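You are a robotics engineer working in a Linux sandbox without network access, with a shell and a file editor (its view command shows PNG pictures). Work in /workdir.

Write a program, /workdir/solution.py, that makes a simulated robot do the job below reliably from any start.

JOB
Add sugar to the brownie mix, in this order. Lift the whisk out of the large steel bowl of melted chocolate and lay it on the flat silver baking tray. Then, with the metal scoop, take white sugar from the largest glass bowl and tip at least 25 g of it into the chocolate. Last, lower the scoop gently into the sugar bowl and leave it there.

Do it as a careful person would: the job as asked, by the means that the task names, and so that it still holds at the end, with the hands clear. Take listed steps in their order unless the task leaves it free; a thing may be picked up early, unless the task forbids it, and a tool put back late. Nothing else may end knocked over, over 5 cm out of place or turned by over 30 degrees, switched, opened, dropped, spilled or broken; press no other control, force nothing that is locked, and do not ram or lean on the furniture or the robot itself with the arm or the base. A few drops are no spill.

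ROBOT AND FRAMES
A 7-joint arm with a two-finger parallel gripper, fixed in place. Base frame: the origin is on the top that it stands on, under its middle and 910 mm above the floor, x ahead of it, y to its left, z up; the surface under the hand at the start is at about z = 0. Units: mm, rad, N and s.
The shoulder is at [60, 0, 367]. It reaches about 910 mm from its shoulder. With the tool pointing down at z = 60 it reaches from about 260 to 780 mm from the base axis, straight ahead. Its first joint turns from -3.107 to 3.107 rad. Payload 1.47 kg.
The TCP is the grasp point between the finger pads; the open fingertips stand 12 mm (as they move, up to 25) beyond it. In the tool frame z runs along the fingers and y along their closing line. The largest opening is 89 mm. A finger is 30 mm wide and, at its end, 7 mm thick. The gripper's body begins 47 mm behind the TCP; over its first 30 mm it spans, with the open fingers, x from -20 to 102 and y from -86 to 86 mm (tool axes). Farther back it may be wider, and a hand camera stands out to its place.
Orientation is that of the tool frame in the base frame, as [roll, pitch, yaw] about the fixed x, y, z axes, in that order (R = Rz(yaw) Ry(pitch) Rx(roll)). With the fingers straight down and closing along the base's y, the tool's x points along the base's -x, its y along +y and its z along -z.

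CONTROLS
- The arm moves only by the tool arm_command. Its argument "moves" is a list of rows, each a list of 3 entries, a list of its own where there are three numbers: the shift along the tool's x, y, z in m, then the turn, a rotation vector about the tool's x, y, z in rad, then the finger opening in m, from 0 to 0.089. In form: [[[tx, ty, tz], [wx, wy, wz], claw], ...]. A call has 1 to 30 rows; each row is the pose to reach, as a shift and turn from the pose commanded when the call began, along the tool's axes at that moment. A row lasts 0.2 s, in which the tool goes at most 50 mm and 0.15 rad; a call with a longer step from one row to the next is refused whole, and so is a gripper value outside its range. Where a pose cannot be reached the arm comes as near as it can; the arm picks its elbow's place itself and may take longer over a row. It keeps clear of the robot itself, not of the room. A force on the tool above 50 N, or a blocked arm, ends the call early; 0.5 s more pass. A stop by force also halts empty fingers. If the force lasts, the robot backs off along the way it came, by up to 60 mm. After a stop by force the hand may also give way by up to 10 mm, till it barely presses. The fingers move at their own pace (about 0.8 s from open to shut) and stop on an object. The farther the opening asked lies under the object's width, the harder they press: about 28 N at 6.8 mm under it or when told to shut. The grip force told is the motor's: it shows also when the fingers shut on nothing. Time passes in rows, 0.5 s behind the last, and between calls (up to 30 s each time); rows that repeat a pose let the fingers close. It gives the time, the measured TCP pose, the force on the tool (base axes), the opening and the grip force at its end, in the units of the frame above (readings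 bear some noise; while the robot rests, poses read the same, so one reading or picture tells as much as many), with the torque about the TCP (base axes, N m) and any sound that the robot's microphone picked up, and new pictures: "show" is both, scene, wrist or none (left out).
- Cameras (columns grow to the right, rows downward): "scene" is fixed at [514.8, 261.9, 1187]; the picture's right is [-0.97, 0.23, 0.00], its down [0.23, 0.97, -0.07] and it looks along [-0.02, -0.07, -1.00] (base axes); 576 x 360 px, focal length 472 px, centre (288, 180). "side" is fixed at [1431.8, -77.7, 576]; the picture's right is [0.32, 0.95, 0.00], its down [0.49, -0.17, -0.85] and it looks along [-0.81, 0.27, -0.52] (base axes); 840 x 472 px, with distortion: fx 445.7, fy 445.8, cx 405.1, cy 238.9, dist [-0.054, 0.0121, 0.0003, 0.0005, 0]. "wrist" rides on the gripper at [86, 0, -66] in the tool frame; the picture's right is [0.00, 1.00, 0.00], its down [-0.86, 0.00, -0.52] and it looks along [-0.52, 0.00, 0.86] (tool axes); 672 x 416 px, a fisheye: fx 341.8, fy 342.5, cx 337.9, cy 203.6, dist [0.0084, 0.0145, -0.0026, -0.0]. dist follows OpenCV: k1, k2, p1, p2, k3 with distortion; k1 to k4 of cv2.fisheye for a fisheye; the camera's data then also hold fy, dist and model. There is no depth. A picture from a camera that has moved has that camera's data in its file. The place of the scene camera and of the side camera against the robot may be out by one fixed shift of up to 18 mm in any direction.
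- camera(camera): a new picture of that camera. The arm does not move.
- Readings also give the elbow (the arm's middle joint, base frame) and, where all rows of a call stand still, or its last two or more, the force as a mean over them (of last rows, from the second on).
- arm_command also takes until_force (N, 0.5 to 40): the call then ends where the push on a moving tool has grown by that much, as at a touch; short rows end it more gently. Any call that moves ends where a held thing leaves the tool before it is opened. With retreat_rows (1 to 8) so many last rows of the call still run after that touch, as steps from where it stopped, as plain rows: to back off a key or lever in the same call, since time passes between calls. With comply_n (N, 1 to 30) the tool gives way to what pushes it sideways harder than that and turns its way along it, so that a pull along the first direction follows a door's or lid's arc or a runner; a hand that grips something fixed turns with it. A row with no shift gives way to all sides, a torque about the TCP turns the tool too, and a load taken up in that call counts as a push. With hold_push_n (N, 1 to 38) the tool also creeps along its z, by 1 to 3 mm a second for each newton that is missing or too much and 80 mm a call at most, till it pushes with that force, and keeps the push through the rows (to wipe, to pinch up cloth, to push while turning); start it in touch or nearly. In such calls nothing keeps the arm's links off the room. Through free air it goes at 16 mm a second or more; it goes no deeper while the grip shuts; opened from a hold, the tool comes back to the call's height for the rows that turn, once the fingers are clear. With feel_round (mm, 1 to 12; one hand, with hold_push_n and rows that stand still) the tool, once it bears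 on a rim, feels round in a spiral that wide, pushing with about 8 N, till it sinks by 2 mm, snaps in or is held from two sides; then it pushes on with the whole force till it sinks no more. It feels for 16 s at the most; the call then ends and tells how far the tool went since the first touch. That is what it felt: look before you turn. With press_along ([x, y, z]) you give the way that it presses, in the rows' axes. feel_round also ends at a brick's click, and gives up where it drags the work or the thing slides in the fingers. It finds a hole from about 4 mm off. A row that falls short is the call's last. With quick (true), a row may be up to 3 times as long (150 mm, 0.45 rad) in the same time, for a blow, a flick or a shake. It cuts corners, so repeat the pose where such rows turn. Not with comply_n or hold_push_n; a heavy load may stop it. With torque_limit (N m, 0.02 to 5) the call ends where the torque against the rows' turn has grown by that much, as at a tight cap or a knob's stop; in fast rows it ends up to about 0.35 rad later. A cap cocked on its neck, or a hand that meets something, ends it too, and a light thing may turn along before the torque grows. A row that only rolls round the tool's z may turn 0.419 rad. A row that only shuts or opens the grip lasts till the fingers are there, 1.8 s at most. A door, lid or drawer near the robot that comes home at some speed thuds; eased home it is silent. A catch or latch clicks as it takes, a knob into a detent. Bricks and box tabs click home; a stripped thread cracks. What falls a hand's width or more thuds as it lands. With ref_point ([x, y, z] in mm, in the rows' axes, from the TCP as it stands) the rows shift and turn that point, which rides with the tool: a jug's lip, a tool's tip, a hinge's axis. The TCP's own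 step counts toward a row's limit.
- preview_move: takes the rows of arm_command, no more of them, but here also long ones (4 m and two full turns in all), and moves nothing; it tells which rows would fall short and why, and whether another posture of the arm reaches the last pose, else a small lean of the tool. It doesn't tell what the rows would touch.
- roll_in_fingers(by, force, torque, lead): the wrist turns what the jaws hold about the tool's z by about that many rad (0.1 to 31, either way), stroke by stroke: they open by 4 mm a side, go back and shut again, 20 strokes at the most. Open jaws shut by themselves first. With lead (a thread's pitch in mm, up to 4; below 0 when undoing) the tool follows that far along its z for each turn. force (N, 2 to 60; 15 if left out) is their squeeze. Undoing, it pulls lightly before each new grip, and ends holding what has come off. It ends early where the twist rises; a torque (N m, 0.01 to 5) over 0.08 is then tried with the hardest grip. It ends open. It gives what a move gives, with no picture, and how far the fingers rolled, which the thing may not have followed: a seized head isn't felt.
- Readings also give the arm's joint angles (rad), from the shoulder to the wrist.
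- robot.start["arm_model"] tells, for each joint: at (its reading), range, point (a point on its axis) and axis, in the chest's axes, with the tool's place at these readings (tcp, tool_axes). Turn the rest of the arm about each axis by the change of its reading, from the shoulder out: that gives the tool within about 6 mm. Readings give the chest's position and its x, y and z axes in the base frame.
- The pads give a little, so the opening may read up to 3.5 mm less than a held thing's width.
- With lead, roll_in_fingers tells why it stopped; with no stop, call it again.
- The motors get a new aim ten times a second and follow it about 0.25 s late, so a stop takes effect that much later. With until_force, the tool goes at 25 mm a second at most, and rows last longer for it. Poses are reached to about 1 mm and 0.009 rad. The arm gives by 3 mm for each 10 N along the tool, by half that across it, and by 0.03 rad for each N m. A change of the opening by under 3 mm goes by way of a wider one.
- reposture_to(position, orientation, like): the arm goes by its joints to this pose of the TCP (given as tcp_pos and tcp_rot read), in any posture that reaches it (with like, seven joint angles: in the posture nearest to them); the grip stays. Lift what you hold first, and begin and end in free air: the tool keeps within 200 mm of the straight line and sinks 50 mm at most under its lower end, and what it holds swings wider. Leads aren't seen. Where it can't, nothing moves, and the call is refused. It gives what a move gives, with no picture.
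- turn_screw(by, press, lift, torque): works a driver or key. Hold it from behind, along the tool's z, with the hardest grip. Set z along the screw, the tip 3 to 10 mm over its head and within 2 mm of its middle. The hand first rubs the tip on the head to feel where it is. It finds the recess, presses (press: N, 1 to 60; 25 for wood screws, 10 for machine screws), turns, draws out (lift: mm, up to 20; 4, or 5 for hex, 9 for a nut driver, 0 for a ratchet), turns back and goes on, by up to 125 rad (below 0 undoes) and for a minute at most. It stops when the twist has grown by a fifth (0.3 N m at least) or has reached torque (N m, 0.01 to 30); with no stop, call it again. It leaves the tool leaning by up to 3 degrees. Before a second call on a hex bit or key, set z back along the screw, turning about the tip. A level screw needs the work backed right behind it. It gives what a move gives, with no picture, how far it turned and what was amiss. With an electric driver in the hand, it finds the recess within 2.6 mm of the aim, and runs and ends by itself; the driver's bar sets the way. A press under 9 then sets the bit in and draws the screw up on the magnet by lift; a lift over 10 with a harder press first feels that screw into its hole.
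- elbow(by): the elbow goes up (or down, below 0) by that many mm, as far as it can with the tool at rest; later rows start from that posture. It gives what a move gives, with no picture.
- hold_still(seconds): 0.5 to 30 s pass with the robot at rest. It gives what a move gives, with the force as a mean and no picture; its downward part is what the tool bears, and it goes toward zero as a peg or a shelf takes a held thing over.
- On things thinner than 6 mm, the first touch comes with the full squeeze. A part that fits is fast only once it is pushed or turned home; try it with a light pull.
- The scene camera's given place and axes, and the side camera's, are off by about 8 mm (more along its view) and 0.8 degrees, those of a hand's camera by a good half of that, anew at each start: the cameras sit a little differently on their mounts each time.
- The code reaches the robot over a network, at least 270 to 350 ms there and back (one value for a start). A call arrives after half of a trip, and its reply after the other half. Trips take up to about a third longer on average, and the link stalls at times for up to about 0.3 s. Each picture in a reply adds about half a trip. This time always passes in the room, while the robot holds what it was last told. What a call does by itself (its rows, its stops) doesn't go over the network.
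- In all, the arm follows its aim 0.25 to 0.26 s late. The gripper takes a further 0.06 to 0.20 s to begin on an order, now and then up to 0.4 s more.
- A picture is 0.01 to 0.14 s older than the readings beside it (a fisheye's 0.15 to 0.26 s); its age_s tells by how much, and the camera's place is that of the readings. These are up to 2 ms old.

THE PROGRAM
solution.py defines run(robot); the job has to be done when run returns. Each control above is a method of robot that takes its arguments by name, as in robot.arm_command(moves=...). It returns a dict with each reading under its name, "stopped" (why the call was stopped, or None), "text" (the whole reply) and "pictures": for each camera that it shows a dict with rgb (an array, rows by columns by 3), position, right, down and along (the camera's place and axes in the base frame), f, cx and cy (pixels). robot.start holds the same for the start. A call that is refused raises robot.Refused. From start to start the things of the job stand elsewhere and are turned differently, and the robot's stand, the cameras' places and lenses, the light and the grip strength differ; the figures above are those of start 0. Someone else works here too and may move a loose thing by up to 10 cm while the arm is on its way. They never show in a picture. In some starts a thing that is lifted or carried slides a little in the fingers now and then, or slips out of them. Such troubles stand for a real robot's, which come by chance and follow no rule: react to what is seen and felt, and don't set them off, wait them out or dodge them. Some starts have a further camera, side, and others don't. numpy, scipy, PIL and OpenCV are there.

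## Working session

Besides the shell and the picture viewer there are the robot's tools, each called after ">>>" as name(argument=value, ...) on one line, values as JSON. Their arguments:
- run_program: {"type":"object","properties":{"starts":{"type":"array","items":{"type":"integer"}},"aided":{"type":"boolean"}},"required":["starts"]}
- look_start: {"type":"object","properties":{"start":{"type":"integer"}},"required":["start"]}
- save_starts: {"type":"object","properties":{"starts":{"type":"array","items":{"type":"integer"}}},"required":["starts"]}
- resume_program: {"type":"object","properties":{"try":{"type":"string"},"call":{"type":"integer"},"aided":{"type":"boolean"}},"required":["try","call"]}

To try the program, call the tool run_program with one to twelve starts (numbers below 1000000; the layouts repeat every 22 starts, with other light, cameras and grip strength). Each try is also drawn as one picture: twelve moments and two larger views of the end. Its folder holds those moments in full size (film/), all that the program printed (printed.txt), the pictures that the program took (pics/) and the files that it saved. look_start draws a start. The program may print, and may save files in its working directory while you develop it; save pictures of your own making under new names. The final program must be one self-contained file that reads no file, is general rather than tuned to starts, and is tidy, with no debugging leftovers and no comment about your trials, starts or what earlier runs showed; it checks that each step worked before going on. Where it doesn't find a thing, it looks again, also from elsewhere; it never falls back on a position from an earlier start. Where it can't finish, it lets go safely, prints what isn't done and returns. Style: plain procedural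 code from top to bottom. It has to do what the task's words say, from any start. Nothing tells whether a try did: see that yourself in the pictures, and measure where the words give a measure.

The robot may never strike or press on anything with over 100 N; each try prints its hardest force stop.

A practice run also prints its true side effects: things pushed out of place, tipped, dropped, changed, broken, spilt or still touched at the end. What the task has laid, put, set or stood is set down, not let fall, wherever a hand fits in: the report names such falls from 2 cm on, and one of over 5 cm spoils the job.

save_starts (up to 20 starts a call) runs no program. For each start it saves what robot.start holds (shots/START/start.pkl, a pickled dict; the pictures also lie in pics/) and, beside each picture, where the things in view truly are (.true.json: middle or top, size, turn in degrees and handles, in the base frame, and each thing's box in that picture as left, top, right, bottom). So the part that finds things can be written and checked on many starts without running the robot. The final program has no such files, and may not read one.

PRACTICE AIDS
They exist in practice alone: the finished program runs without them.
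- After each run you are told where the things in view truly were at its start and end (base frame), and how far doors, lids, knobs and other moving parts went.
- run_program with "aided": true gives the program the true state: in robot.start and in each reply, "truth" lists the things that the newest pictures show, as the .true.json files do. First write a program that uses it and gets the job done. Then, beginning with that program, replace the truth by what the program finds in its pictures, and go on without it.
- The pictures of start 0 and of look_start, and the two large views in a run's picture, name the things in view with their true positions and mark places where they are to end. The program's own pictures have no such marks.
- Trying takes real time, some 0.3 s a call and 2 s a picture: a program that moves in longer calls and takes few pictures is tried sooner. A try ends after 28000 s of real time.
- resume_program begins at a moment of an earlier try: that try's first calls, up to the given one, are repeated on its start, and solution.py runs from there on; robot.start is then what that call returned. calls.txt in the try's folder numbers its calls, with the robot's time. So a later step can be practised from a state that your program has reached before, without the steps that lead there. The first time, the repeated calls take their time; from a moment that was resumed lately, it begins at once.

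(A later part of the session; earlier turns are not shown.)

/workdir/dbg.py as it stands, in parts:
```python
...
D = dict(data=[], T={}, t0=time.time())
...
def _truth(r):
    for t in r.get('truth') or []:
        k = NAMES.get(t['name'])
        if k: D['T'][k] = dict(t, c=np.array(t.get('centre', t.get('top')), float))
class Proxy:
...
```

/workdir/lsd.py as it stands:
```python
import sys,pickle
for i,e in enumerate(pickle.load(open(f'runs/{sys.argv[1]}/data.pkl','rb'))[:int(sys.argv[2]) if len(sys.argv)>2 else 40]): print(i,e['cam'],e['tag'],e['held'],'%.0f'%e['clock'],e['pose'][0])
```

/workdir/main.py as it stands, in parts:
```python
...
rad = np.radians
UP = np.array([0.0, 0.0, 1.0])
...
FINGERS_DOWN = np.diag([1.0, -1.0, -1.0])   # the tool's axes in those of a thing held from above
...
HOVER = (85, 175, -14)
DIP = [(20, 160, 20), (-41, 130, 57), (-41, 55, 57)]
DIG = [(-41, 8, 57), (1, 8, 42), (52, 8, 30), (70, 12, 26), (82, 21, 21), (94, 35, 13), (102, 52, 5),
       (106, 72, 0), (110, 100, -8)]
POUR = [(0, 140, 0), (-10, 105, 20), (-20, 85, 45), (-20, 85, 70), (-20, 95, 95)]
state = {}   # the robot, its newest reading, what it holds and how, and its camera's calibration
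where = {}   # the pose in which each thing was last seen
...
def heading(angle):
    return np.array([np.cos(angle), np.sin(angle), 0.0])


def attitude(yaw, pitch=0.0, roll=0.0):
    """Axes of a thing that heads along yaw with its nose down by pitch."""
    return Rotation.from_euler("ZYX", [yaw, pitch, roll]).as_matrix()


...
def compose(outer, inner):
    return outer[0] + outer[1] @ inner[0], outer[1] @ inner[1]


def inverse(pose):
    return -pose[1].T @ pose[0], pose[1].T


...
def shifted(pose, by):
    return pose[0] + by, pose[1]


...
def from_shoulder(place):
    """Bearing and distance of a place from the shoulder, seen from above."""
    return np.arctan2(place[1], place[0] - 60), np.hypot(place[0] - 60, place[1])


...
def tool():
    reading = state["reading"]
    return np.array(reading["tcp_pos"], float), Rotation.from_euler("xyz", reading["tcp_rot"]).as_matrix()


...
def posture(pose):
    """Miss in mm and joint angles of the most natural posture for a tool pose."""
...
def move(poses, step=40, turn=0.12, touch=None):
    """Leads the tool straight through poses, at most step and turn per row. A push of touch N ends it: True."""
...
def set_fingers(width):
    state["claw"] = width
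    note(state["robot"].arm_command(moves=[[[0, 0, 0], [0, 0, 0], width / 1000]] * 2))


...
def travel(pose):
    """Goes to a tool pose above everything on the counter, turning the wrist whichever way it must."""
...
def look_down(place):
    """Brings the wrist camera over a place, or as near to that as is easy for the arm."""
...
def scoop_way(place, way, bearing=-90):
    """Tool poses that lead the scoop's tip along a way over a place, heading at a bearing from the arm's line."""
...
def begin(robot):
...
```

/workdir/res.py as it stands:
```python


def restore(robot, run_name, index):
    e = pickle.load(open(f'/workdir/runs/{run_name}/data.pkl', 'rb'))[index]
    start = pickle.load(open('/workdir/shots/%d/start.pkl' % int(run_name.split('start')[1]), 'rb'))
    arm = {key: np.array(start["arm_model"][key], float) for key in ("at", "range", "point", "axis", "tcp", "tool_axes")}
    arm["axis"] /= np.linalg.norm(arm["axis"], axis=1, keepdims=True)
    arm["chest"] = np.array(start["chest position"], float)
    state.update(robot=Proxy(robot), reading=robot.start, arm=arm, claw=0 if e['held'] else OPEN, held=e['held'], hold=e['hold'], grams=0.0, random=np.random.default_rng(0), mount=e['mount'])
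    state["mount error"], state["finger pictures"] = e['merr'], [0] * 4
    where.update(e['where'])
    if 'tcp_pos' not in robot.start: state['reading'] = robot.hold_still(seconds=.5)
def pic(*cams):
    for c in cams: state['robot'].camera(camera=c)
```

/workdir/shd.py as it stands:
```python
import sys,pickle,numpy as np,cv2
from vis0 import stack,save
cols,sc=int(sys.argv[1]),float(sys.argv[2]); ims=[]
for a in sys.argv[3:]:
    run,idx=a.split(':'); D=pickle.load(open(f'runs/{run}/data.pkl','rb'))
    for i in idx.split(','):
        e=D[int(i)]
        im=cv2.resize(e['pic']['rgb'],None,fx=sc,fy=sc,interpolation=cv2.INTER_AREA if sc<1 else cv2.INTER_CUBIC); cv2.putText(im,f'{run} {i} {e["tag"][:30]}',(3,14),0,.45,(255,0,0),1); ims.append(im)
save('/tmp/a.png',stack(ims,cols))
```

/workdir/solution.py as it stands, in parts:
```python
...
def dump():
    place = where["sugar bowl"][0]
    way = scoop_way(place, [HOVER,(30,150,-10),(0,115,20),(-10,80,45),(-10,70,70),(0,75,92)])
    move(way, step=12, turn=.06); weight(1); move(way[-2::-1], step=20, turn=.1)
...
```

View /workdir/runs/021_start10/film.png

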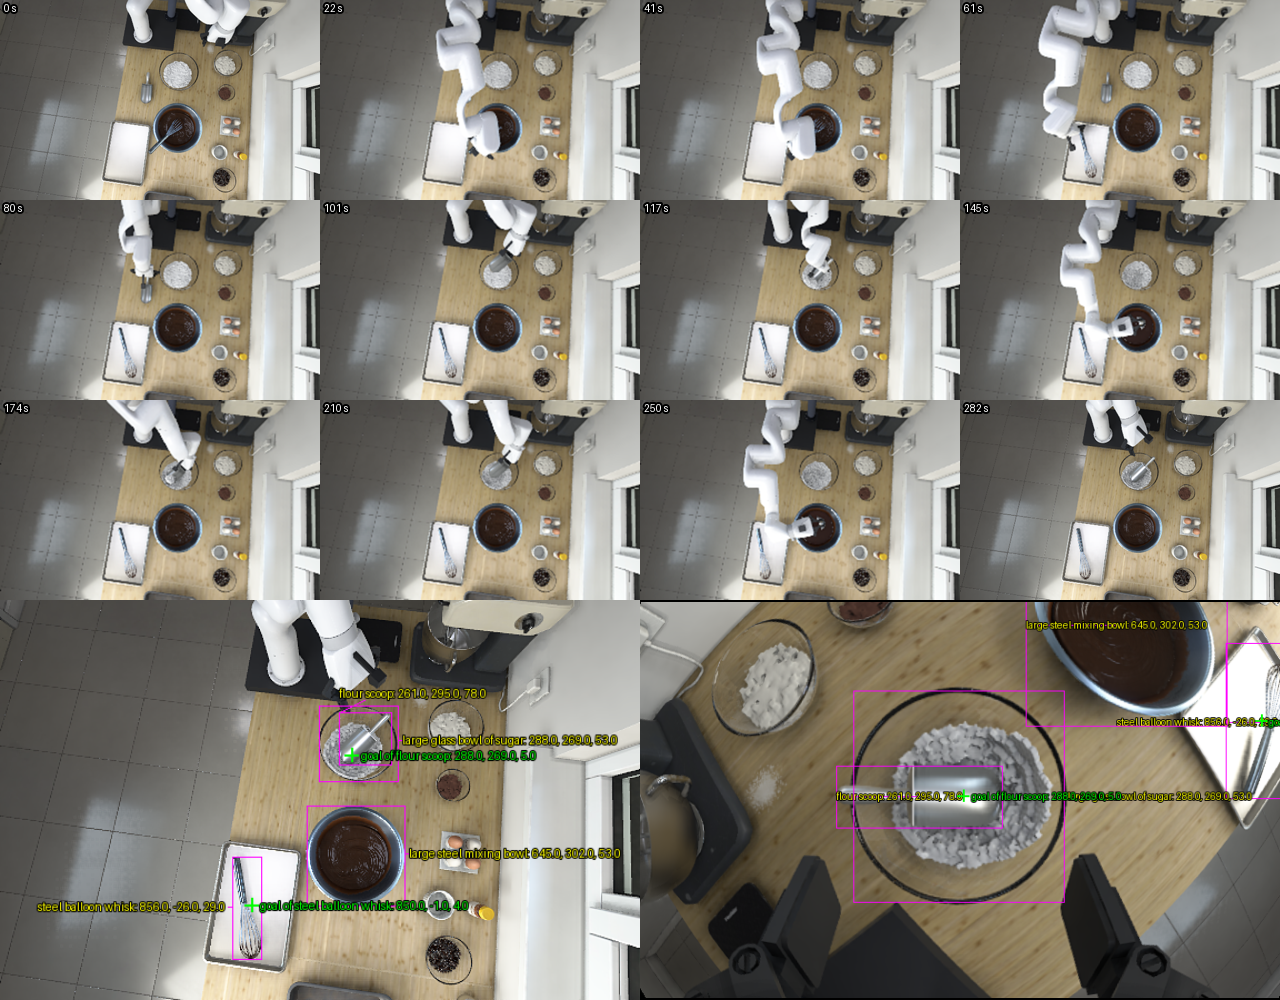

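```bash
cd /workdir; printf 'def run(robot):\n    print(robot.start["text"][:900])\n' > solution.py; sed -n 28,120p runs/021_start10/calls.txt | awk '{printf "%s:%s%s ", $1,$2,substr($4,1,1)}'
```

```text
28:62.9a 29:64.7r 30:65.0c 31:67.3r 32:67.6c 33:71.7r 34:72.0c 35:74.5r 36:74.8c 37:77.9r 38:79.5a 39:81.7a 40:82.0c 41:83.9a 42:84.2c 43:87.6a 44:88.0c 45:90.2a 46:91.8a 47:95.6a 48:95.9c 49:97.8a 50:100.9r 51:102.5a 52:102.8c 53:104.5a 54:104.8c 55:105.5c 56:109.9a 57:116.7a 58:120.7a 59:124.3a 60:124.6c 61:129.7a 62:130.0c 63:134.5a 64:141.3a 65:145.1a 66:146.9h 67:152.5a 68:152.8c 69:157.7a 70:158.0c 71:158.8c 72:163.2a 73:170.2a 74:174.2a 75:176.5a 76:176.9c 77:181.9a 78:182.2c 79:187.0a 80:193.8a 81:197.6a 82:199.3h 83:204.9a 84:205.2c 85:210.1a 86:210.4c 87:211.1c 88:215.6a 89:222.4a 90:226.4a 91:228.8a 92:229.1c 93:234.4a 94:234.7c 95:239.3a 96:246.1a 97:249.9a 98:251.7h 99:257.4a 100:257.7c 101:262.5a 102:262.8c 103:263.6c 104:266.7a 105:270.7a 106:272.3a 107:272.6c 108:274.6a 109:274.9c 110:276.4a 111:276.7c 112:278.7a 113:281.9r 114:282.2c 
```

>>> resume_program(try="021_start0", call=59, aided=true)

```text
start 0: the program ran to its end; ended at 129 s after 0 calls; force stops 0; side effects: spilled 60 ml or g; scoop is still touched; something was spilt; picture: runs/022_start0/film.png
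truly, at the start (base frame, mm): steel balloon whisk middle [733.0, 229.0, 90.0], turned 140.0 degrees; baking sheet top [886.0, -20.0, 4.0], turned 0.0 degrees; flour scoop middle [381.0, -51.0, 21.0], turned 174.0 degrees; large glass bowl of sugar middle [278.0, 157.0, 53.0], turned 95.0 degrees; large steel mixing bowl middle [682.0, 283.0, 53.0], turned 0.0 degrees; sugar bowl top [278.0, 157.0, 5.0], turned 95.0 degrees
truly, at the end (base frame, mm): steel balloon whisk middle [891.0, -29.0, 28.0], turned 24.0 degrees; baking sheet top [886.0, -20.0, 4.0], turned 0.0 degrees; flour scoop middle [268.0, 177.0, 142.0], turned 126.0 degrees; large glass bowl of sugar middle [278.0, 157.0, 53.0], turned 95.0 degrees; large steel mixing bowl middle [682.0, 283.0, 53.0], turned 0.0 degrees; glass bowl of flour middle [216.0, 570.0, 43.0], turned 0.0 degrees; kitchen scale middle [-150.0, 230.0, 9.0], turned 0.0 degrees; small glass bowl of cocoa middle [411.0, 585.0, 28.0], turned 0.0 degrees
truly, parts that move: stand mixer beater turns from 0 (shut) to 180 (open) degrees: 0 at the start, 0 to 0 on the way, 0 at the end
clock: 128.7
tcp_pos: [243.6, 205.7, 139.3]
tcp_rot: [-3.026, -0.22, -0.949]
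wrist_force: [-0.3, 0.3, -0.8]
wrist_torque: [0.07, 0.04, 0.0]
opening: 18.2
grasp_force: 28.3
joint angles: [3.061, 0.564, -1.796, 2.929, 0.696, 0.482, 1.511]
elbow: [-81.7, 60.4, 621.7]
out of reach, approached as far as the arm can: row 6 (row 6: the arm would meet the robot's body; short by 4.0 mm and 0.0 rad)
joints allow a turn about the tool's z of: [0.0, -4.538]
chest position: [-0.0, 0.1, 367.0]
chest axes: [[1.0, 0.0, 0.0], [0.0, 1.0, 0.0], [0.0, 0.0, 1.0]]
```

>>> resume_program(try="021_start10", call=32, aided=true)

```text
start 10: the program ran to its end; ended at 68 s after 0 calls; force stops 0; side effects: none; picture: runs/023_start10/film.png
truly, at the start (base frame, mm): steel balloon whisk middle [696.0, 248.0, 90.0], turned 140.0 degrees; baking sheet top [850.0, -1.0, 4.0], turned 0.0 degrees; flour scoop middle [403.0, 70.0, 21.0], turned -177.0 degrees; large glass bowl of sugar middle [288.0, 269.0, 53.0], turned 90.0 degrees; large steel mixing bowl middle [645.0, 302.0, 53.0], turned 0.0 degrees; sugar bowl top [288.0, 269.0, 5.0], turned 90.0 degrees; glass bowl of flour middle [180.0, 589.0, 43.0], turned 0.0 degrees; stand mixer speed dial middle [-47.0, 690.0, 288.0], turned to 0.0 degrees (shut 0.0, open 120.0); stand mixer head middle [-120.0, 616.0, 286.0], turned to -0.0 degrees (shut 0.0, open 50.0); small glass bowl of cocoa middle [375.0, 604.0, 28.0], turned 0.0 degrees; stand mixer beater middle [-120.0, 535.0, 131.0], turned to 0.0 degrees (shut 0.0, open 180.0); mixer bowl middle [-102.0, 535.0, 116.0], turned 0.0 degrees; stand mixer plug middle [65.0, 788.0, 180.0], turned 0.0 degrees
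truly, at the end (base frame, mm): steel balloon whisk middle [845.0, -2.0, 29.0], turned 26.0 degrees; baking sheet top [850.0, -1.0, 4.0], turned 0.0 degrees; flour scoop middle [403.0, 70.0, 21.0], turned -177.0 degrees; large glass bowl of sugar middle [288.0, 269.0, 53.0], turned 90.0 degrees; large steel mixing bowl middle [645.0, 302.0, 53.0], turned 0.0 degrees; sugar bowl top [288.0, 269.0, 5.0], turned 90.0 degrees; baking tray middle [850.0, -1.0, 9.0], turned 0.0 degrees
truly, parts that move: stand mixer speed dial turns from 0 (shut) to 120 (open) degrees: 0 at the start, 0 to 0 on the way, 0 at the end; stand mixer head turns from 0 (shut) to 50 (open) degrees: -0 at the start, -0 to -0 on the way, -0 at the end; stand mixer beater turns from 0 (shut) to 180 (open) degrees: 0 at the start, 0 to 0 on the way, 0 at the end; right bench cupboard door turns from 0 (shut) to 108 (open) degrees: 0 at the start, 0 to 0 on the way, 0 at the end
taken
```

```bash
cd /workdir; python lsd.py 021_start10 60 | tail -22 | cut -c1-90; python shd.py 3 0.9 021_start10:18,21,22,26,30,34,35,36,37
```

```text
16 wrist see_hold/hover/locate/dig/run scoop 102 [235.5 308.5 159.3]
17 wrist see_hold/hover/locate/dig/run scoop 104 [236.2 308.9 158.8]
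18 wrist spot/locate/dig/run/<module> scoop 104 [236.2 308.9 158.8]
19 wrist see_hold/hover/tip/run/<module> scoop 124 [238.6 311.  159.7]
20 wrist see_hold/hover/tip/run/<module> scoop 130 [612.8 358.6 158. ]
21 wrist see_hold/hover/locate/dig/run scoop 152 [595.2 349.1 158.3]
22 wrist see_hold/hover/locate/dig/run scoop 158 [237.7 311.7 158.9]
23 wrist spot/locate/dig/run/<module> scoop 158 [237.7 311.7 158.9]
24 wrist see_hold/hover/tip/run/<module> scoop 176 [237.7 310.8 158.1]
25 wrist see_hold/hover/tip/run/<module> scoop 182 [612.8 359.3 160.8]
26 wrist see_hold/hover/locate/dig/run scoop 205 [594.2 349.2 157.2]
27 wrist see_hold/hover/locate/dig/run scoop 210 [238.3 311.  158.4]
28 wrist spot/locate/dig/run/<module> scoop 210 [238.3 311.  158.4]
29 wrist see_hold/hover/tip/run/<module> scoop 229 [236.1 310.9 158.3]
30 wrist see_hold/hover/tip/run/<module> scoop 234 [614.2 358.2 157.8]
31 wrist see_hold/hover/locate/leave_scoop_once/run scoop 257 [594.6 350.  159.1]
32 wrist see_hold/hover/locate/leave_scoop_once/run scoop 262 [235.2 314.6 157.5]
33 wrist spot/locate/leave_scoop_once/run/<module> scoop 262 [235.2 314.6 157.5]
34 wrist leave_scoop_once/run/<module> None 272 [233.7 313.4  99.4]
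35 wrist leave_scoop_once/run/<module> None 275 [244.1 297.4 155.8]
36 wrist leave_scoop_once/run/<module> None 276 [260.9 273.2 240.3]
37 wrist leave_scoop_once/run/<module> None 282 [260.4 239.9 367.4]
```

View /tmp/a.png

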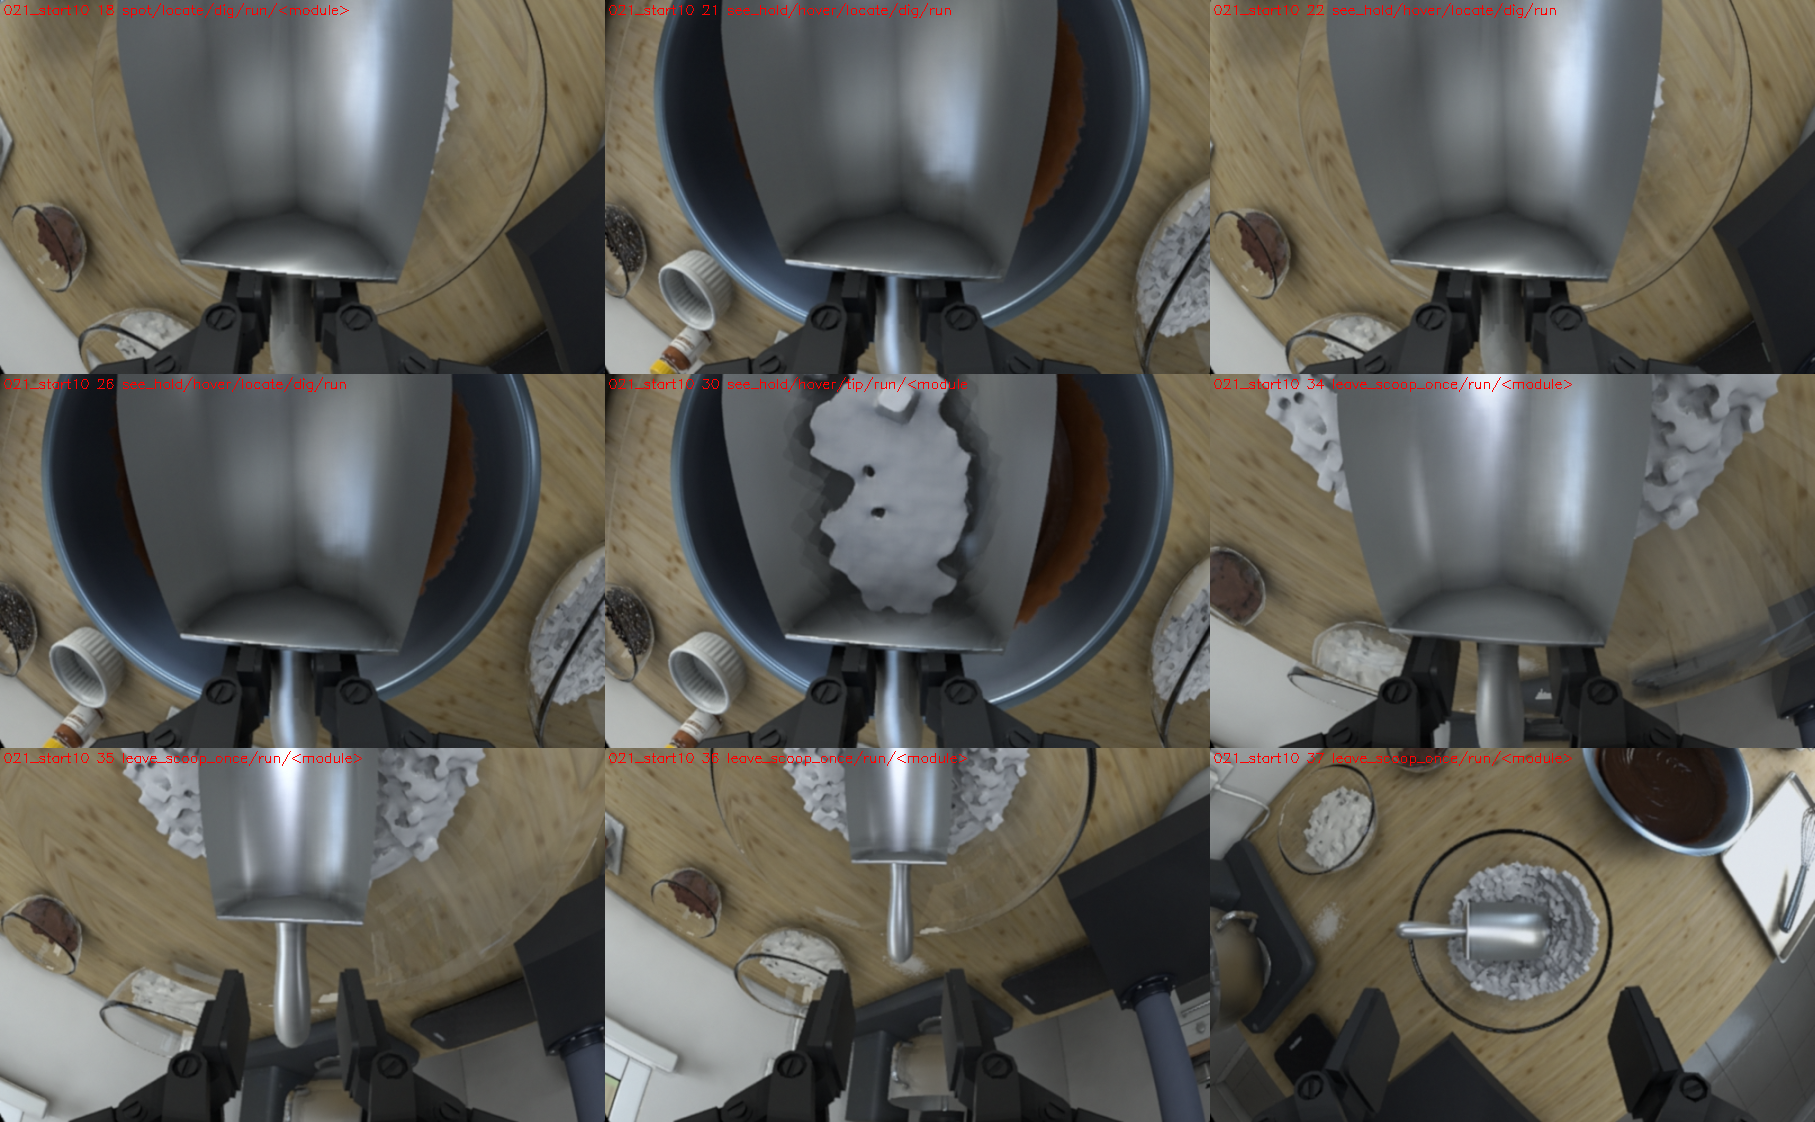

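```bash
cd /workdir; cat > x3.py <<'E'
def run(robot):
    restore(robot, '021_start10', 37)
    b = where['steel bowl'][0]
    try:
        try: pic('side')
        except Exception as e: print(e)
        for a in (-130, -75, 115):
            R = attitude(rad(a), rad(28)) @ FINGERS_DOWN
            p = b + 235 * heading(rad(a)) + 150 * UP
            try:
                travel((p, R)); pic('wrist')
            except Exception as e: print(a, e)
        look_down(b); move([shifted(tool(), -170 * UP)]); pic('wrist')
    finally: pickle.dump(D['data'], open('data.pkl', 'wb'))
E
cat main.py dbg.py res.py x3.py > solution.py
```

```text
(no output)
```

>>> resume_program(try="021_start10", call=114, aided=true)

```text
start 10: the program ran to its end; ended at 305 s after 15 calls; force stops 0; side effects: spilled 53 ml or g; something was spilt; picture: runs/024_start10/film.png
truly, at the start (base frame, mm): steel balloon whisk middle [696.0, 248.0, 90.0], turned 140.0 degrees; baking sheet top [850.0, -1.0, 4.0], turned 0.0 degrees; flour scoop middle [403.0, 70.0, 21.0], turned -177.0 degrees; large glass bowl of sugar middle [288.0, 269.0, 53.0], turned 90.0 degrees; large steel mixing bowl middle [645.0, 302.0, 53.0], turned 0.0 degrees; sugar bowl top [288.0, 269.0, 5.0], turned 90.0 degrees; glass bowl of flour middle [180.0, 589.0, 43.0], turned 0.0 degrees; stand mixer speed dial middle [-47.0, 690.0, 288.0], turned to 0.0 degrees (shut 0.0, open 120.0); stand mixer head middle [-120.0, 616.0, 286.0], turned to -0.0 degrees (shut 0.0, open 50.0); small glass bowl of cocoa middle [375.0, 604.0, 28.0], turned 0.0 degrees; stand mixer beater middle [-120.0, 535.0, 131.0], turned to 0.0 degrees (shut 0.0, open 180.0); mixer bowl middle [-102.0, 535.0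, 116.0], turned 0.0 degrees; stand mixer plug middle [65.0, 788.0, 180.0], turned 0.0 degrees
truly, at the end (base frame, mm): steel balloon whisk middle [845.0, -2.0, 29.0], turned 26.0 degrees; baking sheet top [850.0, -1.0, 4.0], turned 0.0 degrees; flour scoop middle [261.0, 293.0, 78.0], turned 139.0 degrees; large glass bowl of sugar middle [288.0, 269.0, 53.0], turned 90.0 degrees; large steel mixing bowl middle [645.0, 302.0, 53.0], turned 0.0 degrees; egg middle [620.0, 631.0, 39.0], turned 1.0 degrees; egg middle [560.0, 631.0, 39.0], turned -1.0 degrees; ramekin middle [765.0, 594.0, 23.0], turned 0.0 degrees; baking tray middle [850.0, -1.0, 9.0], turned 0.0 degrees; white egg tray middle [590.0, 660.0, 11.0], turned 0.0 degrees; small glass bowl of cocoa middle [375.0, 604.0, 28.0], turned 0.0 degrees; egg middle [620.0, 691.0, 39.0], turned -1.0 degrees; egg middle [560.0, 690.0, 39.0], turned 0.0 degrees
truly, parts that move: stand mixer speed dial turns from 0 (shut) to 120 (open) degrees: 0 at the start, 0 to 0 on the way, 0 at the end; stand mixer head turns from 0 (shut) to 50 (open) degrees: -0 at the start, -0 to -0 on the way, -0 at the end; stand mixer beater turns from 0 (shut) to 180 (open) degrees: 0 at the start, 0 to 0 on the way, 0 at the end; top left bench unit drawer slides from 0 (shut) to 475 (open) mm: 0 at the start, 0 to 0 on the way, 0 at the end
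115 the arm fell short (out of reach)
```

```bash
cd /workdir; python lsd.py 024_start10; python shd.py 2 1.3 024_start10:0,1,2,3
```

```text
0 side run/<module> None 280 [260.4 240.  367.5]
1 wrist run/<module> None 286 [491.5 121.8 150.9]
2 wrist run/<module> None 292 [702.8  74.3 152. ]
3 wrist run/<module> None 305 [607.2 283.8 199.3]
```

View /tmp/a.png

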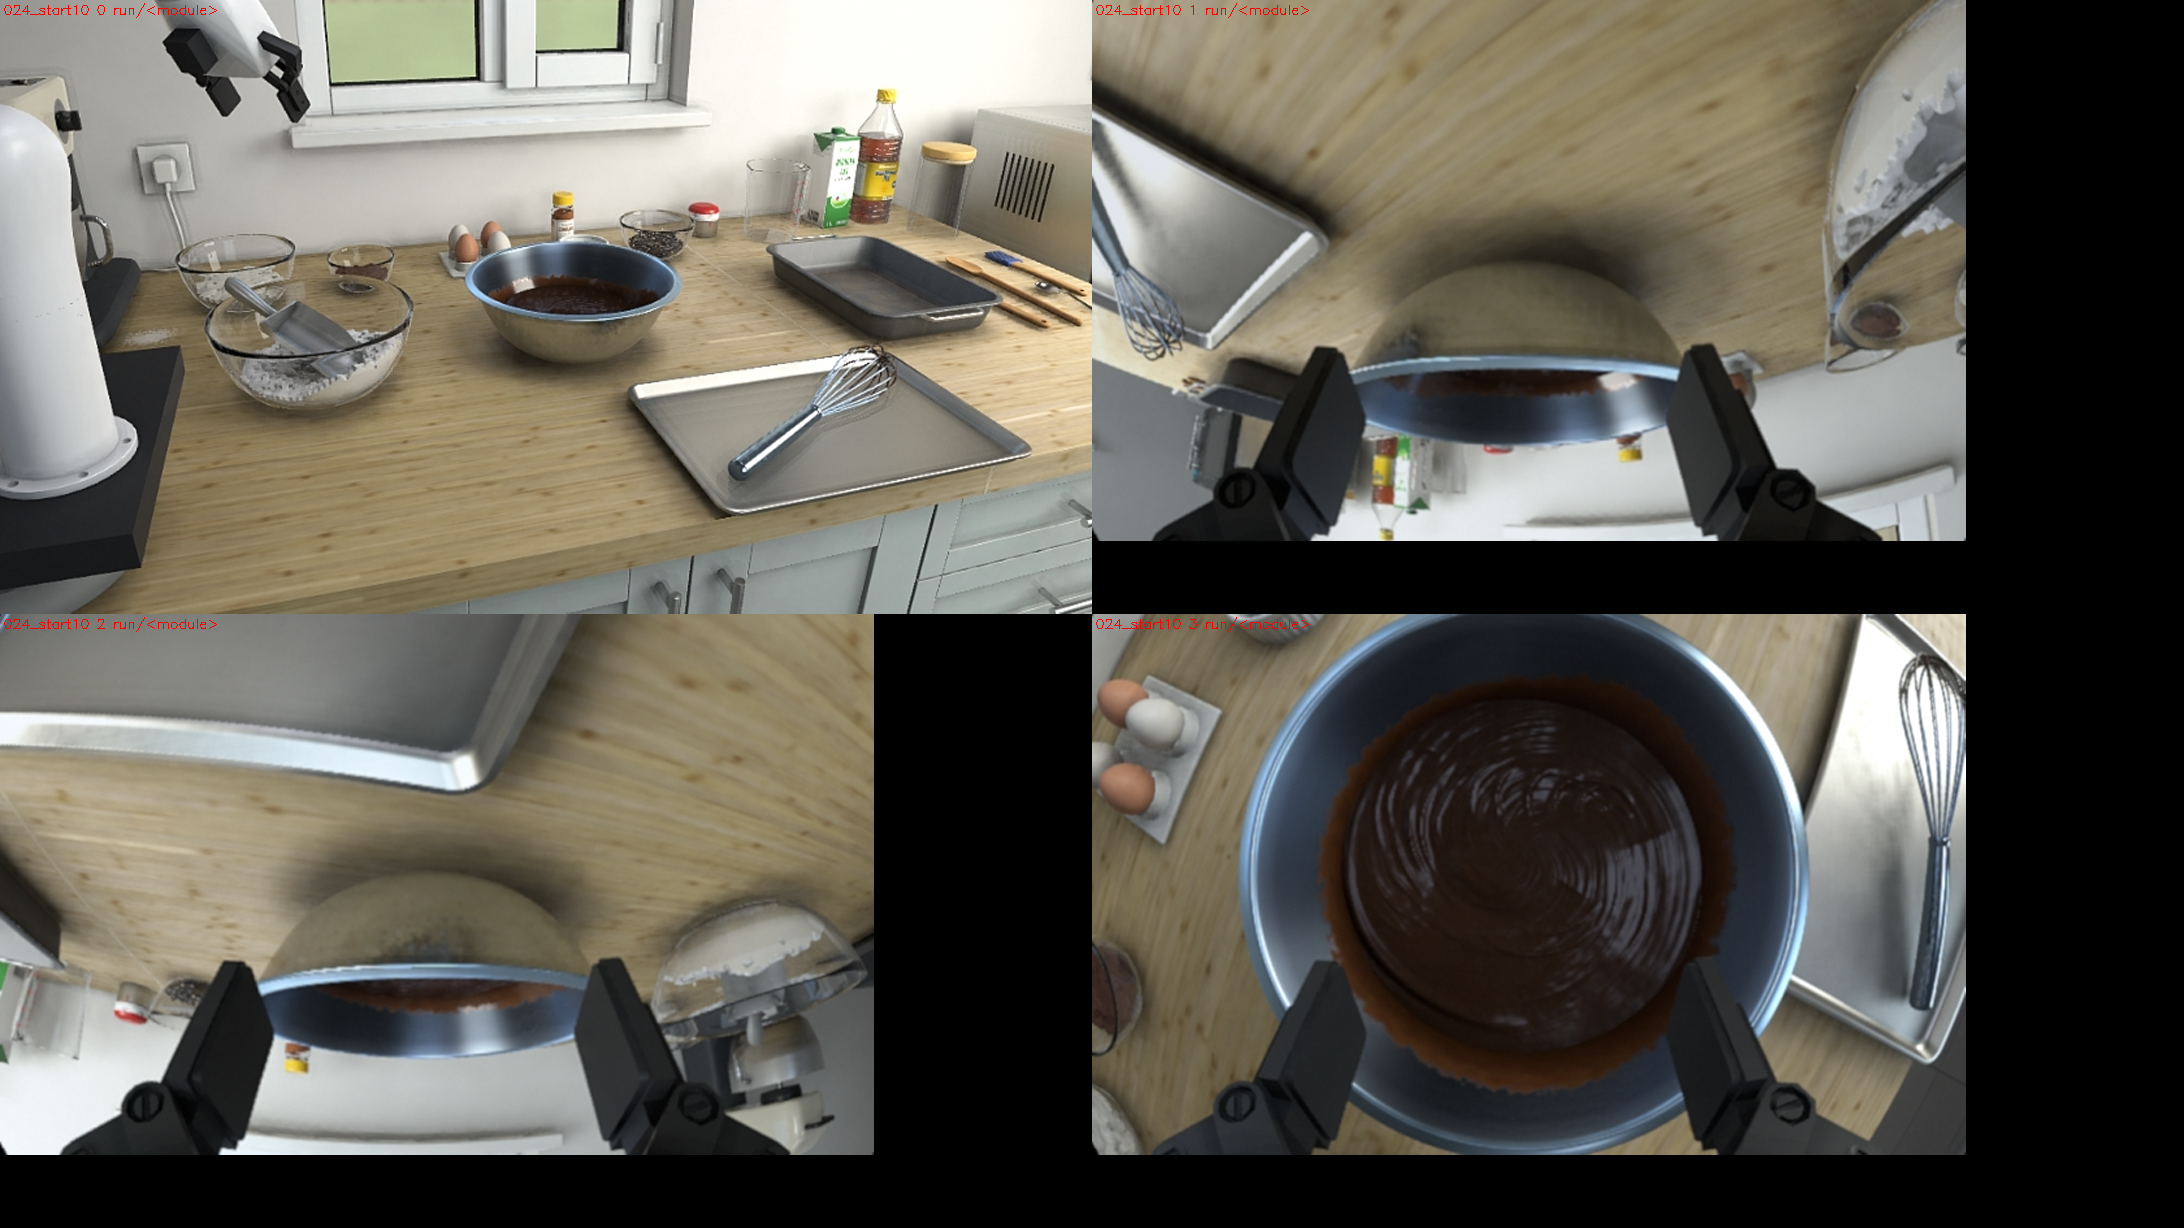

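```bash
cd /workdir; cat > x4.py <<'E'
VERBOSE = False
def run(robot):
    _truth(robot.start); begin(Proxy(robot))
    su, st = D['T']['sugar bowl']['c'], D['T']['steel bowl']['c']
    state['hold'] = (np.array([0, 0, 4.]), FINGERS_DOWN @ attitude(0, 0, rad(-8)))
    f = open('log.txt', 'w')
    def go(tag, poses, **k):
        for i, p in enumerate(poses):
            try: move([p], **k)
            except RuntimeError as e: print(tag, i, [l for l in state['reading']['text'].split('\n') if 'reach' in l], file=f)
            print(tag, i, np.round(state['reading']['joint angles'], 2).tolist(), np.round(posture(p)[1], 2).tolist(), state['reading']['elbow'], file=f, flush=True)
    travel(scoop_way(su, [HOVER])[0]); set_fingers(18)
    way = scoop_way(su, DIP + DIG + [HOVER])
    rows = [[(s / 1000).tolist(), Rotation.from_matrix(a).as_rotvec().tolist(), .018] for s, a in (compose(inverse(tool()), p) for p in way)]
    r = robot.preview_move(moves=rows); print({k: v for k, v in r.items() if k != 'pictures'}, file=f)
    pl = st - 30 * heading(from_shoulder(st)[0])
    P = [(u, z + 60, t) for u, z, t in POUR]
    for k in range(2):
        go('top', scoop_way(su, [HOVER]))
        go('dip', scoop_way(su, DIP), step=22)
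        go('dig', scoop_way(su, DIG[1:3] + DIG[5:6] + DIG[-1:] + [HOVER]), step=8, turn=.05)
        go('carry', scoop_way((su + pl) / 2, [HOVER]) + scoop_way(pl, [(85, 220, -14)]), step=22)
        go('pour', scoop_way(pl, P[2:] + P[2:3] + [(85, 220, -14)], -100), step=20, turn=.1)
        go('back', scoop_way((su + pl) / 2, [HOVER]), step=22)
E
cat main.py dbg.py res.py x4.py > solution.py
```

```text
(no output)
```

>>> run_program(starts=[0,3,6], aided=true)

```text
start 0: the program ran to its end; ended at 97 s after 38 calls; force stops 0; side effects: whisk doesn't lie flat; picture: runs/025_start0/film.png
truly, at the start (base frame, mm): steel balloon whisk middle [733.0, 229.0, 90.0], turned 140.0 degrees; baking sheet top [886.0, -20.0, 4.0], turned 0.0 degrees; flour scoop middle [381.0, -51.0, 21.0], turned 174.0 degrees; large glass bowl of sugar middle [278.0, 157.0, 53.0], turned 95.0 degrees; large steel mixing bowl middle [682.0, 283.0, 53.0], turned 0.0 degrees; sugar bowl top [278.0, 157.0, 5.0], turned 95.0 degrees
truly, at the end (base frame, mm): steel balloon whisk middle [733.0, 229.0, 90.0], turned 140.0 degrees; baking sheet top [886.0, -20.0, 4.0], turned 0.0 degrees; flour scoop middle [381.0, -51.0, 21.0], turned 174.0 degrees; large glass bowl of sugar middle [278.0, 157.0, 53.0], turned 95.0 degrees; large steel mixing bowl middle [682.0, 283.0, 53.0], turned 0.0 degrees; sugar bowl top [278.0, 157.0, 5.0], turned 95.0 degrees; small glass bowl of cocoa middle [411.0, 585.0, 28.0], turned 0.0 degrees; egg middle [560.0, 581.0, 39.0], turned -1.0 degrees; egg middle [620.0, 581.0, 39.0], turned 1.0 degrees; glass bowl of flour middle [216.0, 570.0, 43.0], turned 0.0 degrees; white egg tray middle [590.0, 610.0, 11.0], turned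 0.0 degrees; egg middle [560.0, 640.0, 39.0], turned 0.0 degrees; egg middle [620.0, 641.0, 39.0], turned -1.0 degrees
truly, parts that move: stand mixer beater turns from 0 (shut) to 180 (open) degrees: 0 at the start, 0 to 0 on the way, 0 at the end

start 3: the program ran to its end; ended at 91 s after 38 calls; force stops 0; side effects: whisk doesn't lie flat; picture: runs/025_start3/film.png
truly, at the start (base frame, mm): steel balloon whisk middle [702.0, 279.0, 90.0], turned 140.0 degrees; baking sheet top [855.0, 30.0, 4.0], turned 0.0 degrees; flour scoop middle [396.0, 7.0, 21.0], turned 159.0 degrees; large glass bowl of sugar middle [355.0, 230.0, 53.0], turned 0.0 degrees; large steel mixing bowl middle [651.0, 333.0, 53.0], turned 0.0 degrees; sugar bowl top [355.0, 230.0, 5.0], turned 0.0 degrees
truly, at the end (base frame, mm): steel balloon whisk middle [702.0, 279.0, 90.0], turned 140.0 degrees; baking sheet top [855.0, 30.0, 4.0], turned 0.0 degrees; flour scoop middle [396.0, 7.0, 21.0], turned 159.0 degrees; large glass bowl of sugar middle [355.0, 230.0, 53.0], turned 0.0 degrees; large steel mixing bowl middle [651.0, 333.0, 53.0], turned 0.0 degrees; sugar bowl top [355.0, 230.0, 5.0], turned 0.0 degrees; small glass bowl of cocoa middle [380.0, 635.0, 28.0], turned 0.0 degrees; egg middle [610.0, 631.0, 39.0], turned -1.0 degrees; egg middle [670.0, 631.0, 39.0], turned 1.0 degrees; white egg tray middle [640.0, 660.0, 11.0], turned 0.0 degrees; egg middle [610.0, 690.0, 39.0], turned 0.0 degrees; glass bowl of flour middle [185.0, 620.0, 43.0], turned 0.0 degrees; egg middle [670.0, 691.0, 39.0], turned -1.0 degrees
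truly, parts that move: top left bench unit drawer slides from 0 (shut) to 475 (open) mm: 0 at the start, 0 to 0 on the way, 0 at the end; stand mixer beater turns from 0 (shut) to 180 (open) degrees: 0 at the start, 0 to 0 on the way, 0 at the end

start 6: the program ran to its end; ended at 96 s after 38 calls; force stops 0; side effects: whisk doesn't lie flat; picture: runs/025_start6/film.png
truly, at the start (base frame, mm): steel balloon whisk middle [696.0, 302.0, 90.0], turned 140.0 degrees; baking sheet top [850.0, 53.0, 4.0], turned 0.0 degrees; flour scoop middle [449.0, 62.0, 21.0], turned 27.0 degrees; large glass bowl of sugar middle [292.0, 325.0, 53.0], turned 8.0 degrees; large steel mixing bowl middle [645.0, 356.0, 53.0], turned 0.0 degrees; sugar bowl top [292.0, 325.0, 5.0], turned 8.0 degrees
truly, at the end (base frame, mm): steel balloon whisk middle [696.0, 302.0, 90.0], turned 140.0 degrees; baking sheet top [850.0, 53.0, 4.0], turned 0.0 degrees; flour scoop middle [449.0, 62.0, 21.0], turned 27.0 degrees; large glass bowl of sugar middle [292.0, 325.0, 53.0], turned 8.0 degrees; large steel mixing bowl middle [645.0, 356.0, 53.0], turned 0.0 degrees; sugar bowl top [292.0, 325.0, 5.0], turned 8.0 degrees; small glass bowl of cocoa middle [375.0, 658.0, 28.0], turned 0.0 degrees; egg middle [560.0, 631.0, 39.0], turned -1.0 degrees; egg middle [620.0, 631.0, 39.0], turned 1.0 degrees; egg middle [560.0, 690.0, 39.0], turned 0.0 degrees; white egg tray middle [590.0, 660.0, 11.0], turned 0.0 degrees; glass bowl of flour middle [180.0, 643.0, 43.0], turned 0.0 degrees; egg middle [620.0, 691.0, 39.0], turned -1.0 degrees
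truly, parts that move: stand mixer beater turns from 0 (shut) to 180 (open) degrees: 0 at the start, 0 to 0 on the way, 0 at the end; stand mixer head turns from 0 (shut) to 50 (open) degrees: -0 at the start, -0 to -0 on the way, -0 at the end; top left bench unit drawer slides from 0 (shut) to 475 (open) mm: 0 at the start, 0 to 0 on the way, 0 at the end
```

```bash
cd /workdir; cat runs/025_start0/log.txt | cut -c1-400; head -20 runs/025_start6/log.txt | cut -c1-140
```

```text
{'stopped': None, 'text': 'every row is in reach', 'every row is in reach': '', 'truth': [{'name': 'steel balloon whisk', 'centre': [733.0, 229.0, 90.0], 'size': [325.0, 70.0, 69.0], 'yaw': 140.0, 'tilt': 26, 'foot_top_z': [-15.0, 194.0]}, {'name': 'baking sheet', 'top': [886.0, -20.0, 4.0], 'size': [355.0, 235.0], 'yaw': 0.0}, {'name': 'flour scoop', 'centre': [381.0, -51.0, 21.0], 'size': [219.0
top 0 [0.87, -0.34, 0.13, 2.96, -0.48, 0.52, 2.34] [1.0, -0.33, -0.02, 2.94, -0.57, 0.55, 2.4] [23.3, -32.2, 661.9]
dip 0 [1.2, -0.74, -0.42, 3.01, 0.05, 0.6, 1.78] [0.83, -0.67, 0.04, 2.98, 0.54, 0.67, 1.43] [22.2, -157.5, 618.8]
dip 1 [1.32, -0.94, -1.12, 2.98, 0.28, 0.74, 1.26] [0.28, -0.47, 0.01, 2.89, 1.07, 1.25, 0.66] [52.8, -228.0, 561.1]
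dip 2 [1.61, -0.83, -1.5, 2.99, 0.3, 0.52, 1.01] [0.34, -0.15, 0.0, 2.88, 1.22, 1.1, 0.37] [118.0, -209.4, 567.9]
dig 0 [1.99, -0.69, -1.69, 3.0, 0.34, 0.15, 0.97] [0.56, -0.02, 0.0, 2.88, 1.42, 0.74, 0.25] [185.3, -151.9, 591.4]
dig 1 [2.08, -0.54, -1.69, 3.02, 0.35, 0.04, 1.0] [0.66, 0.01, -0.0, 2.88, 1.45, 0.52, 0.26] [184.1, -111.2, 613.9]
dig 2 [2.34, -0.25, -1.65, 3.03, 0.44, -0.07, 1.18] [0.91, 0.04, -0.0, 2.89, 1.49, 0.18, 0.4] [150.9, -18.3, 651.1]
dig 3 [2.66, 0.38, -1.41, 2.95, 1.06, 0.2, 1.15] [0.68, -0.04, -0.01, 2.95, -0.98, 0.17, 2.58] [-15.9, 100.2, 634.9]
dig 4 ["out of reach, approached as far as the arm can: row 4 (row 4: the arm would meet the robot's body; short by 7.0 mm and 0.017 rad)"]
dig 4 [2.93, 0.55, -1.64, 2.94, 0.96, 0.4, 1.29] [1.0, -0.33, -0.02, 2.94, -0.57, 0.55, 2.4] [-74.6, 82.6, 617.9]
carry 0 [1.99, 0.73, -1.26, 2.3, 0.72, 0.64, 1.31] [0.69, 0.22, -0.0, 2.33, -0.52, 0.56, 2.2] [20.7, 208.8, 574.4]
carry 1 [1.29, 1.0, -1.03, 1.43, 0.65, 1.02, 1.38] [0.6, 0.69, -0.0, 1.46, -0.33, 0.92, 1.92] [178.3, 237.2, 502.6]
pour 0 [0.86, 0.74, -0.67, 1.5, 1.36, 1.22, 1.08] [0.39, 0.63, 0.0, 1.52, 0.97, 0.95, 1.19] [232.8, 149.0, 555.4]
pour 1 [0.54, 0.76, -0.52, 1.5, 1.6, 1.54, 0.91] [0.17, 0.7, 0.0, 1.51, 1.33, 1.31, 0.93] [276.6, 99.7, 546.8]
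pour 2 [0.25, 0.96, -0.39, 1.39, 1.81, 1.91, 0.87] [0.0, 0.92, 0.0, 1.39, 1.56, 1.71, 0.85] [323.3, 49.8, 496.3]
pour 3 [0.85, 0.74, -0.66, 1.49, 1.35, 1.22, 1.08] [0.39, 0.63, 0.0, 1.52, 0.97, 0.95, 1.19] [232.5, 150.0, 556.4]
pour 4 [1.23, 1.05, -1.03, 1.3, 0.63, 1.12, 1.58] [0.6, 0.77, -0.0, 1.32, -0.32, 1.03, 2.07] [189.8, 236.4, 493.4]
back 0 [1.97, 0.69, -1.24, 2.31, 0.68, 0.62, 1.34] [0.69, 0.22, -0.0, 2.33, -0.52, 0.56, 2.2] [24.9, 206.0, 580.7]
top 0 [1.32, -0.33, -0.38, 2.92, -0.74, 0.61, 2.52] [1.0, -0.33, -0.02, 2.94, -0.57, 0.55, 2.4] [67.1, -50.8, 660.4]
dip 0 [1.42, -0.81, -0.74, 2.99, -0.34, 0.62, 2.04] [0.83, -0.67, 0.04, 2.98, 0.54, 0.67, 1.43] [68.4, -188.0, 598.4]
dip 1 [1.41, -1.17, -1.33, 2.98, -0.16, 0.73, 1.58] [0.28, -0.47, 0.01, 2.89, 1.07, 1.25, 0.66] [65.1, -269.1, 491.9]
dip 2 [1.61, -1.04, -1.7, 2.98, -0.24, 0.5, 1.37] [0.34, -0.15, 0.0, 2.88, 1.22, 1.1, 0.37] [124.0, -254.2, 511.0]
dig 0 [1.93, -0.77, -1.84, 3.02, -0.27, 0.16, 1.37] [0.56, -0.02, 0.0, 2.88, 1.42, 0.74, 0.25] [181.1, -182.3, 568.8]
dig 1 [2.06, -0.57, -1.86, 3.02, -0.25, 0.04, 1.42] [0.66, 0.01, -0.0, 2.88, 1.45, 0.52, 0.26] [186.3, -130.1, 605.2]
dig 2 [2.33, -0.24, -1.83, 3.05, -0.13, -0.08, 1.58] [0.91, 0.04, -0.0, 2.89, 1.49, 0.18, 0.4] [153.7, -27.4, 648.0]
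dig 3 [1.74, -0.08, -1.1, 2.93, -1.12, 0.24, 2.68] [0.68, -0.04, -0.01, 2.95, -0.98, 0.17, 2.58] [105.1, 8.7, 662.1]
dig 4 [1.78, -0.45, -0.85, 2.89, -0.96, 0.77, 2.68] [1.0, -0.33, -0.02, 2.94, -0.57, 0.55, 2.4] [117.2, -83.1, 647.0]
carry 0 [1.61, 0.36, -0.89, 2.35, -0.0, 0.49, 1.83] [0.69, 0.22, -0.0, 2.33, -0.52, 0.56, 2.2] [95.6, 134.5, 629.5]
carry 1 [1.06, 0.79, -0.64, 1.47, 0.23, 0.9, 1.6] [0.6, 0.69, -0.0, 1.46, -0.33, 0.92, 1.92] [200.6, 192.1, 544.2]
pour 0 [0.53, 0.63, -0.19, 1.52, 1.08, 1.01, 1.15] [0.39, 0.63, 0.0, 1.52, 0.97, 0.95, 1.19] [250.7, 101.1, 574.2]
pour 1 [0.26, 0.7, -0.12, 1.5, 1.38, 1.36, 0.92] [0.17, 0.7, 0.0, 1.51, 1.33, 1.31, 0.93] [285.7, 52.1, 558.9]
pour 2 [0.0, 0.92, 0.0, 1.39, 1.56, 1.71, 0.85] [0.0, 0.92, 0.0, 1.39, 1.56, 1.71, 0.85] [322.8, 3.7, 505.6]
pour 3 [0.55, 0.64, -0.22, 1.51, 1.1, 1.03, 1.14] [0.39, 0.63, 0.0, 1.52, 0.97, 0.95, 1.19] [246.9, 102.4, 568.4]
pour 4 [1.03, 0.87, -0.65, 1.32, 0.24, 1.02, 1.78] [0.6, 0.77, -0.0, 1.32, -0.32, 1.03, 2.07] [216.7, 198.8, 523.3]
back 0 [1.59, 0.34, -0.87, 2.35, -0.02, 0.5, 1.84] [0.69, 0.22, -0.0, 2.33, -0.52, 0.56, 2.2] [95.4, 130.3, 633.9]
{'stopped': None, 'text': 'every row is in reach', 'every row is in reach': '', 'truth': [{'name': 'steel balloon whisk', 'centre': [696.0, 
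top 0 [1.09, 0.07, 0.1, 2.52, -0.57, 0.53, 2.28] [1.19, 0.07, -0.0, 2.53, -0.56, 0.53, 2.27] [90.2, 68.0, 655.3]
dip 0 [1.11, -0.14, 0.01, 2.56, 0.59, 0.6, 1.29] [1.12, -0.14, -0.0, 2.56, 0.58, 0.6, 1.3] [63.8, 9.3, 664.9]
dip 1 [1.11, -0.02, -0.36, 2.48, 1.16, 1.16, 0.68] [0.75, -0.02, -0.0, 2.47, 1.16, 1.16, 0.67] [96.0, 29.0, 658.0]
dip 2 [1.09, 0.2, -0.33, 2.46, 1.31, 1.13, 0.45] [0.77, 0.19, -0.0, 2.46, 1.27, 1.08, 0.47] [123.4, 89.0, 643.2]
dig 0 [1.17, 0.29, -0.27, 2.47, 1.35, 0.83, 0.41] [0.91, 0.28, 0.0, 2.47, 1.3, 0.77, 0.43] [122.8, 116.6, 632.7]
dig 1 [1.27, 0.3, -0.31, 2.48, 1.3, 0.63, 0.45] [0.96, 0.29, 0.0, 2.49, 1.23, 0.55, 0.49] [115.4, 125.7, 630.5]
dig 2 [1.42, 0.31, -0.32, 2.52, 1.12, 0.33, 0.69] [1.09, 0.28, 0.0, 2.54, 0.96, 0.25, 0.8] [97.4, 130.0, 629.8]
dig 3 [2.04, 0.38, -0.82, 2.58, 0.45, 0.23, 1.44] [1.03, 0.24, -0.0, 2.57, -0.63, 0.26, 2.25] [27.6, 144.3, 623.9]
dig 4 [2.62, 0.37, -1.36, 2.56, 0.2, 0.46, 1.72] [1.19, 0.07, -0.0, 2.53, -0.56, 0.53, 2.27] [-15.5, 100.6, 636.3]
carry 0 [1.82, 0.61, -0.95, 2.12, 0.38, 0.6, 1.53] [0.89, 0.37, -0.0, 2.11, -0.47, 0.62, 2.12] [52.6, 197.3, 590.4]
carry 1 [1.31, 0.87, -0.83, 1.45, 0.42, 0.94, 1.49] [0.72, 0.69, -0.0, 1.45, -0.33, 0.93, 1.92] [163.4, 228.7, 528.0]
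pour 0 [0.81, 0.68, -0.42, 1.49, 1.21, 1.11, 1.12] [0.51, 0.63, 0.0, 1.51, 0.97, 0.95, 1.19] [227.5, 145.9, 566.0]
pour 1 [0.52, 0.73, -0.33, 1.5, 1.5, 1.45, 0.91] [0.29, 0.71, 0.0, 1.5, 1.33, 1.31, 0.93] [268.0, 104.3, 552.3]
pour 2 [0.25, 0.92, -0.19, 1.4, 1.68, 1.79, 0.85] [0.12, 0.92, 0.0, 1.38, 1.56, 1.71, 0.85] [318.7, 54.4, 503.8]
pour 3 [0.81, 0.68, -0.43, 1.49, 1.22, 1.12, 1.11] [0.51, 0.63, 0.0, 1.51, 0.97, 0.95, 1.19] [227.5, 143.2, 563.3]
pour 4 [1.26, 0.96, -0.84, 1.3, 0.43, 1.07, 1.68] [0.72, 0.77, -0.0, 1.3, -0.32, 1.04, 2.07] [178.1, 235.9, 503.7]
back 0 [1.82, 0.6, -0.94, 2.12, 0.36, 0.6, 1.55] [0.89, 0.37, -0.0, 2.11, -0.47, 0.62, 2.12] [59.0, 197.1, 595.1]
top 0 [2.61, 0.33, -1.35, 2.56, 0.1, 0.45, 1.79] [1.19, 0.07, -0.0, 2.53, -0.56, 0.53, 2.27] [-3.6, 98.4, 644.6]
dip 0 [3.06, 0.31, -1.97, 2.51, 0.94, 0.79, 1.04] [1.12, -0.14, -0.0, 2.56, 0.58, 0.6, 1.3] [-7.6, 56.3, 651.5]
```

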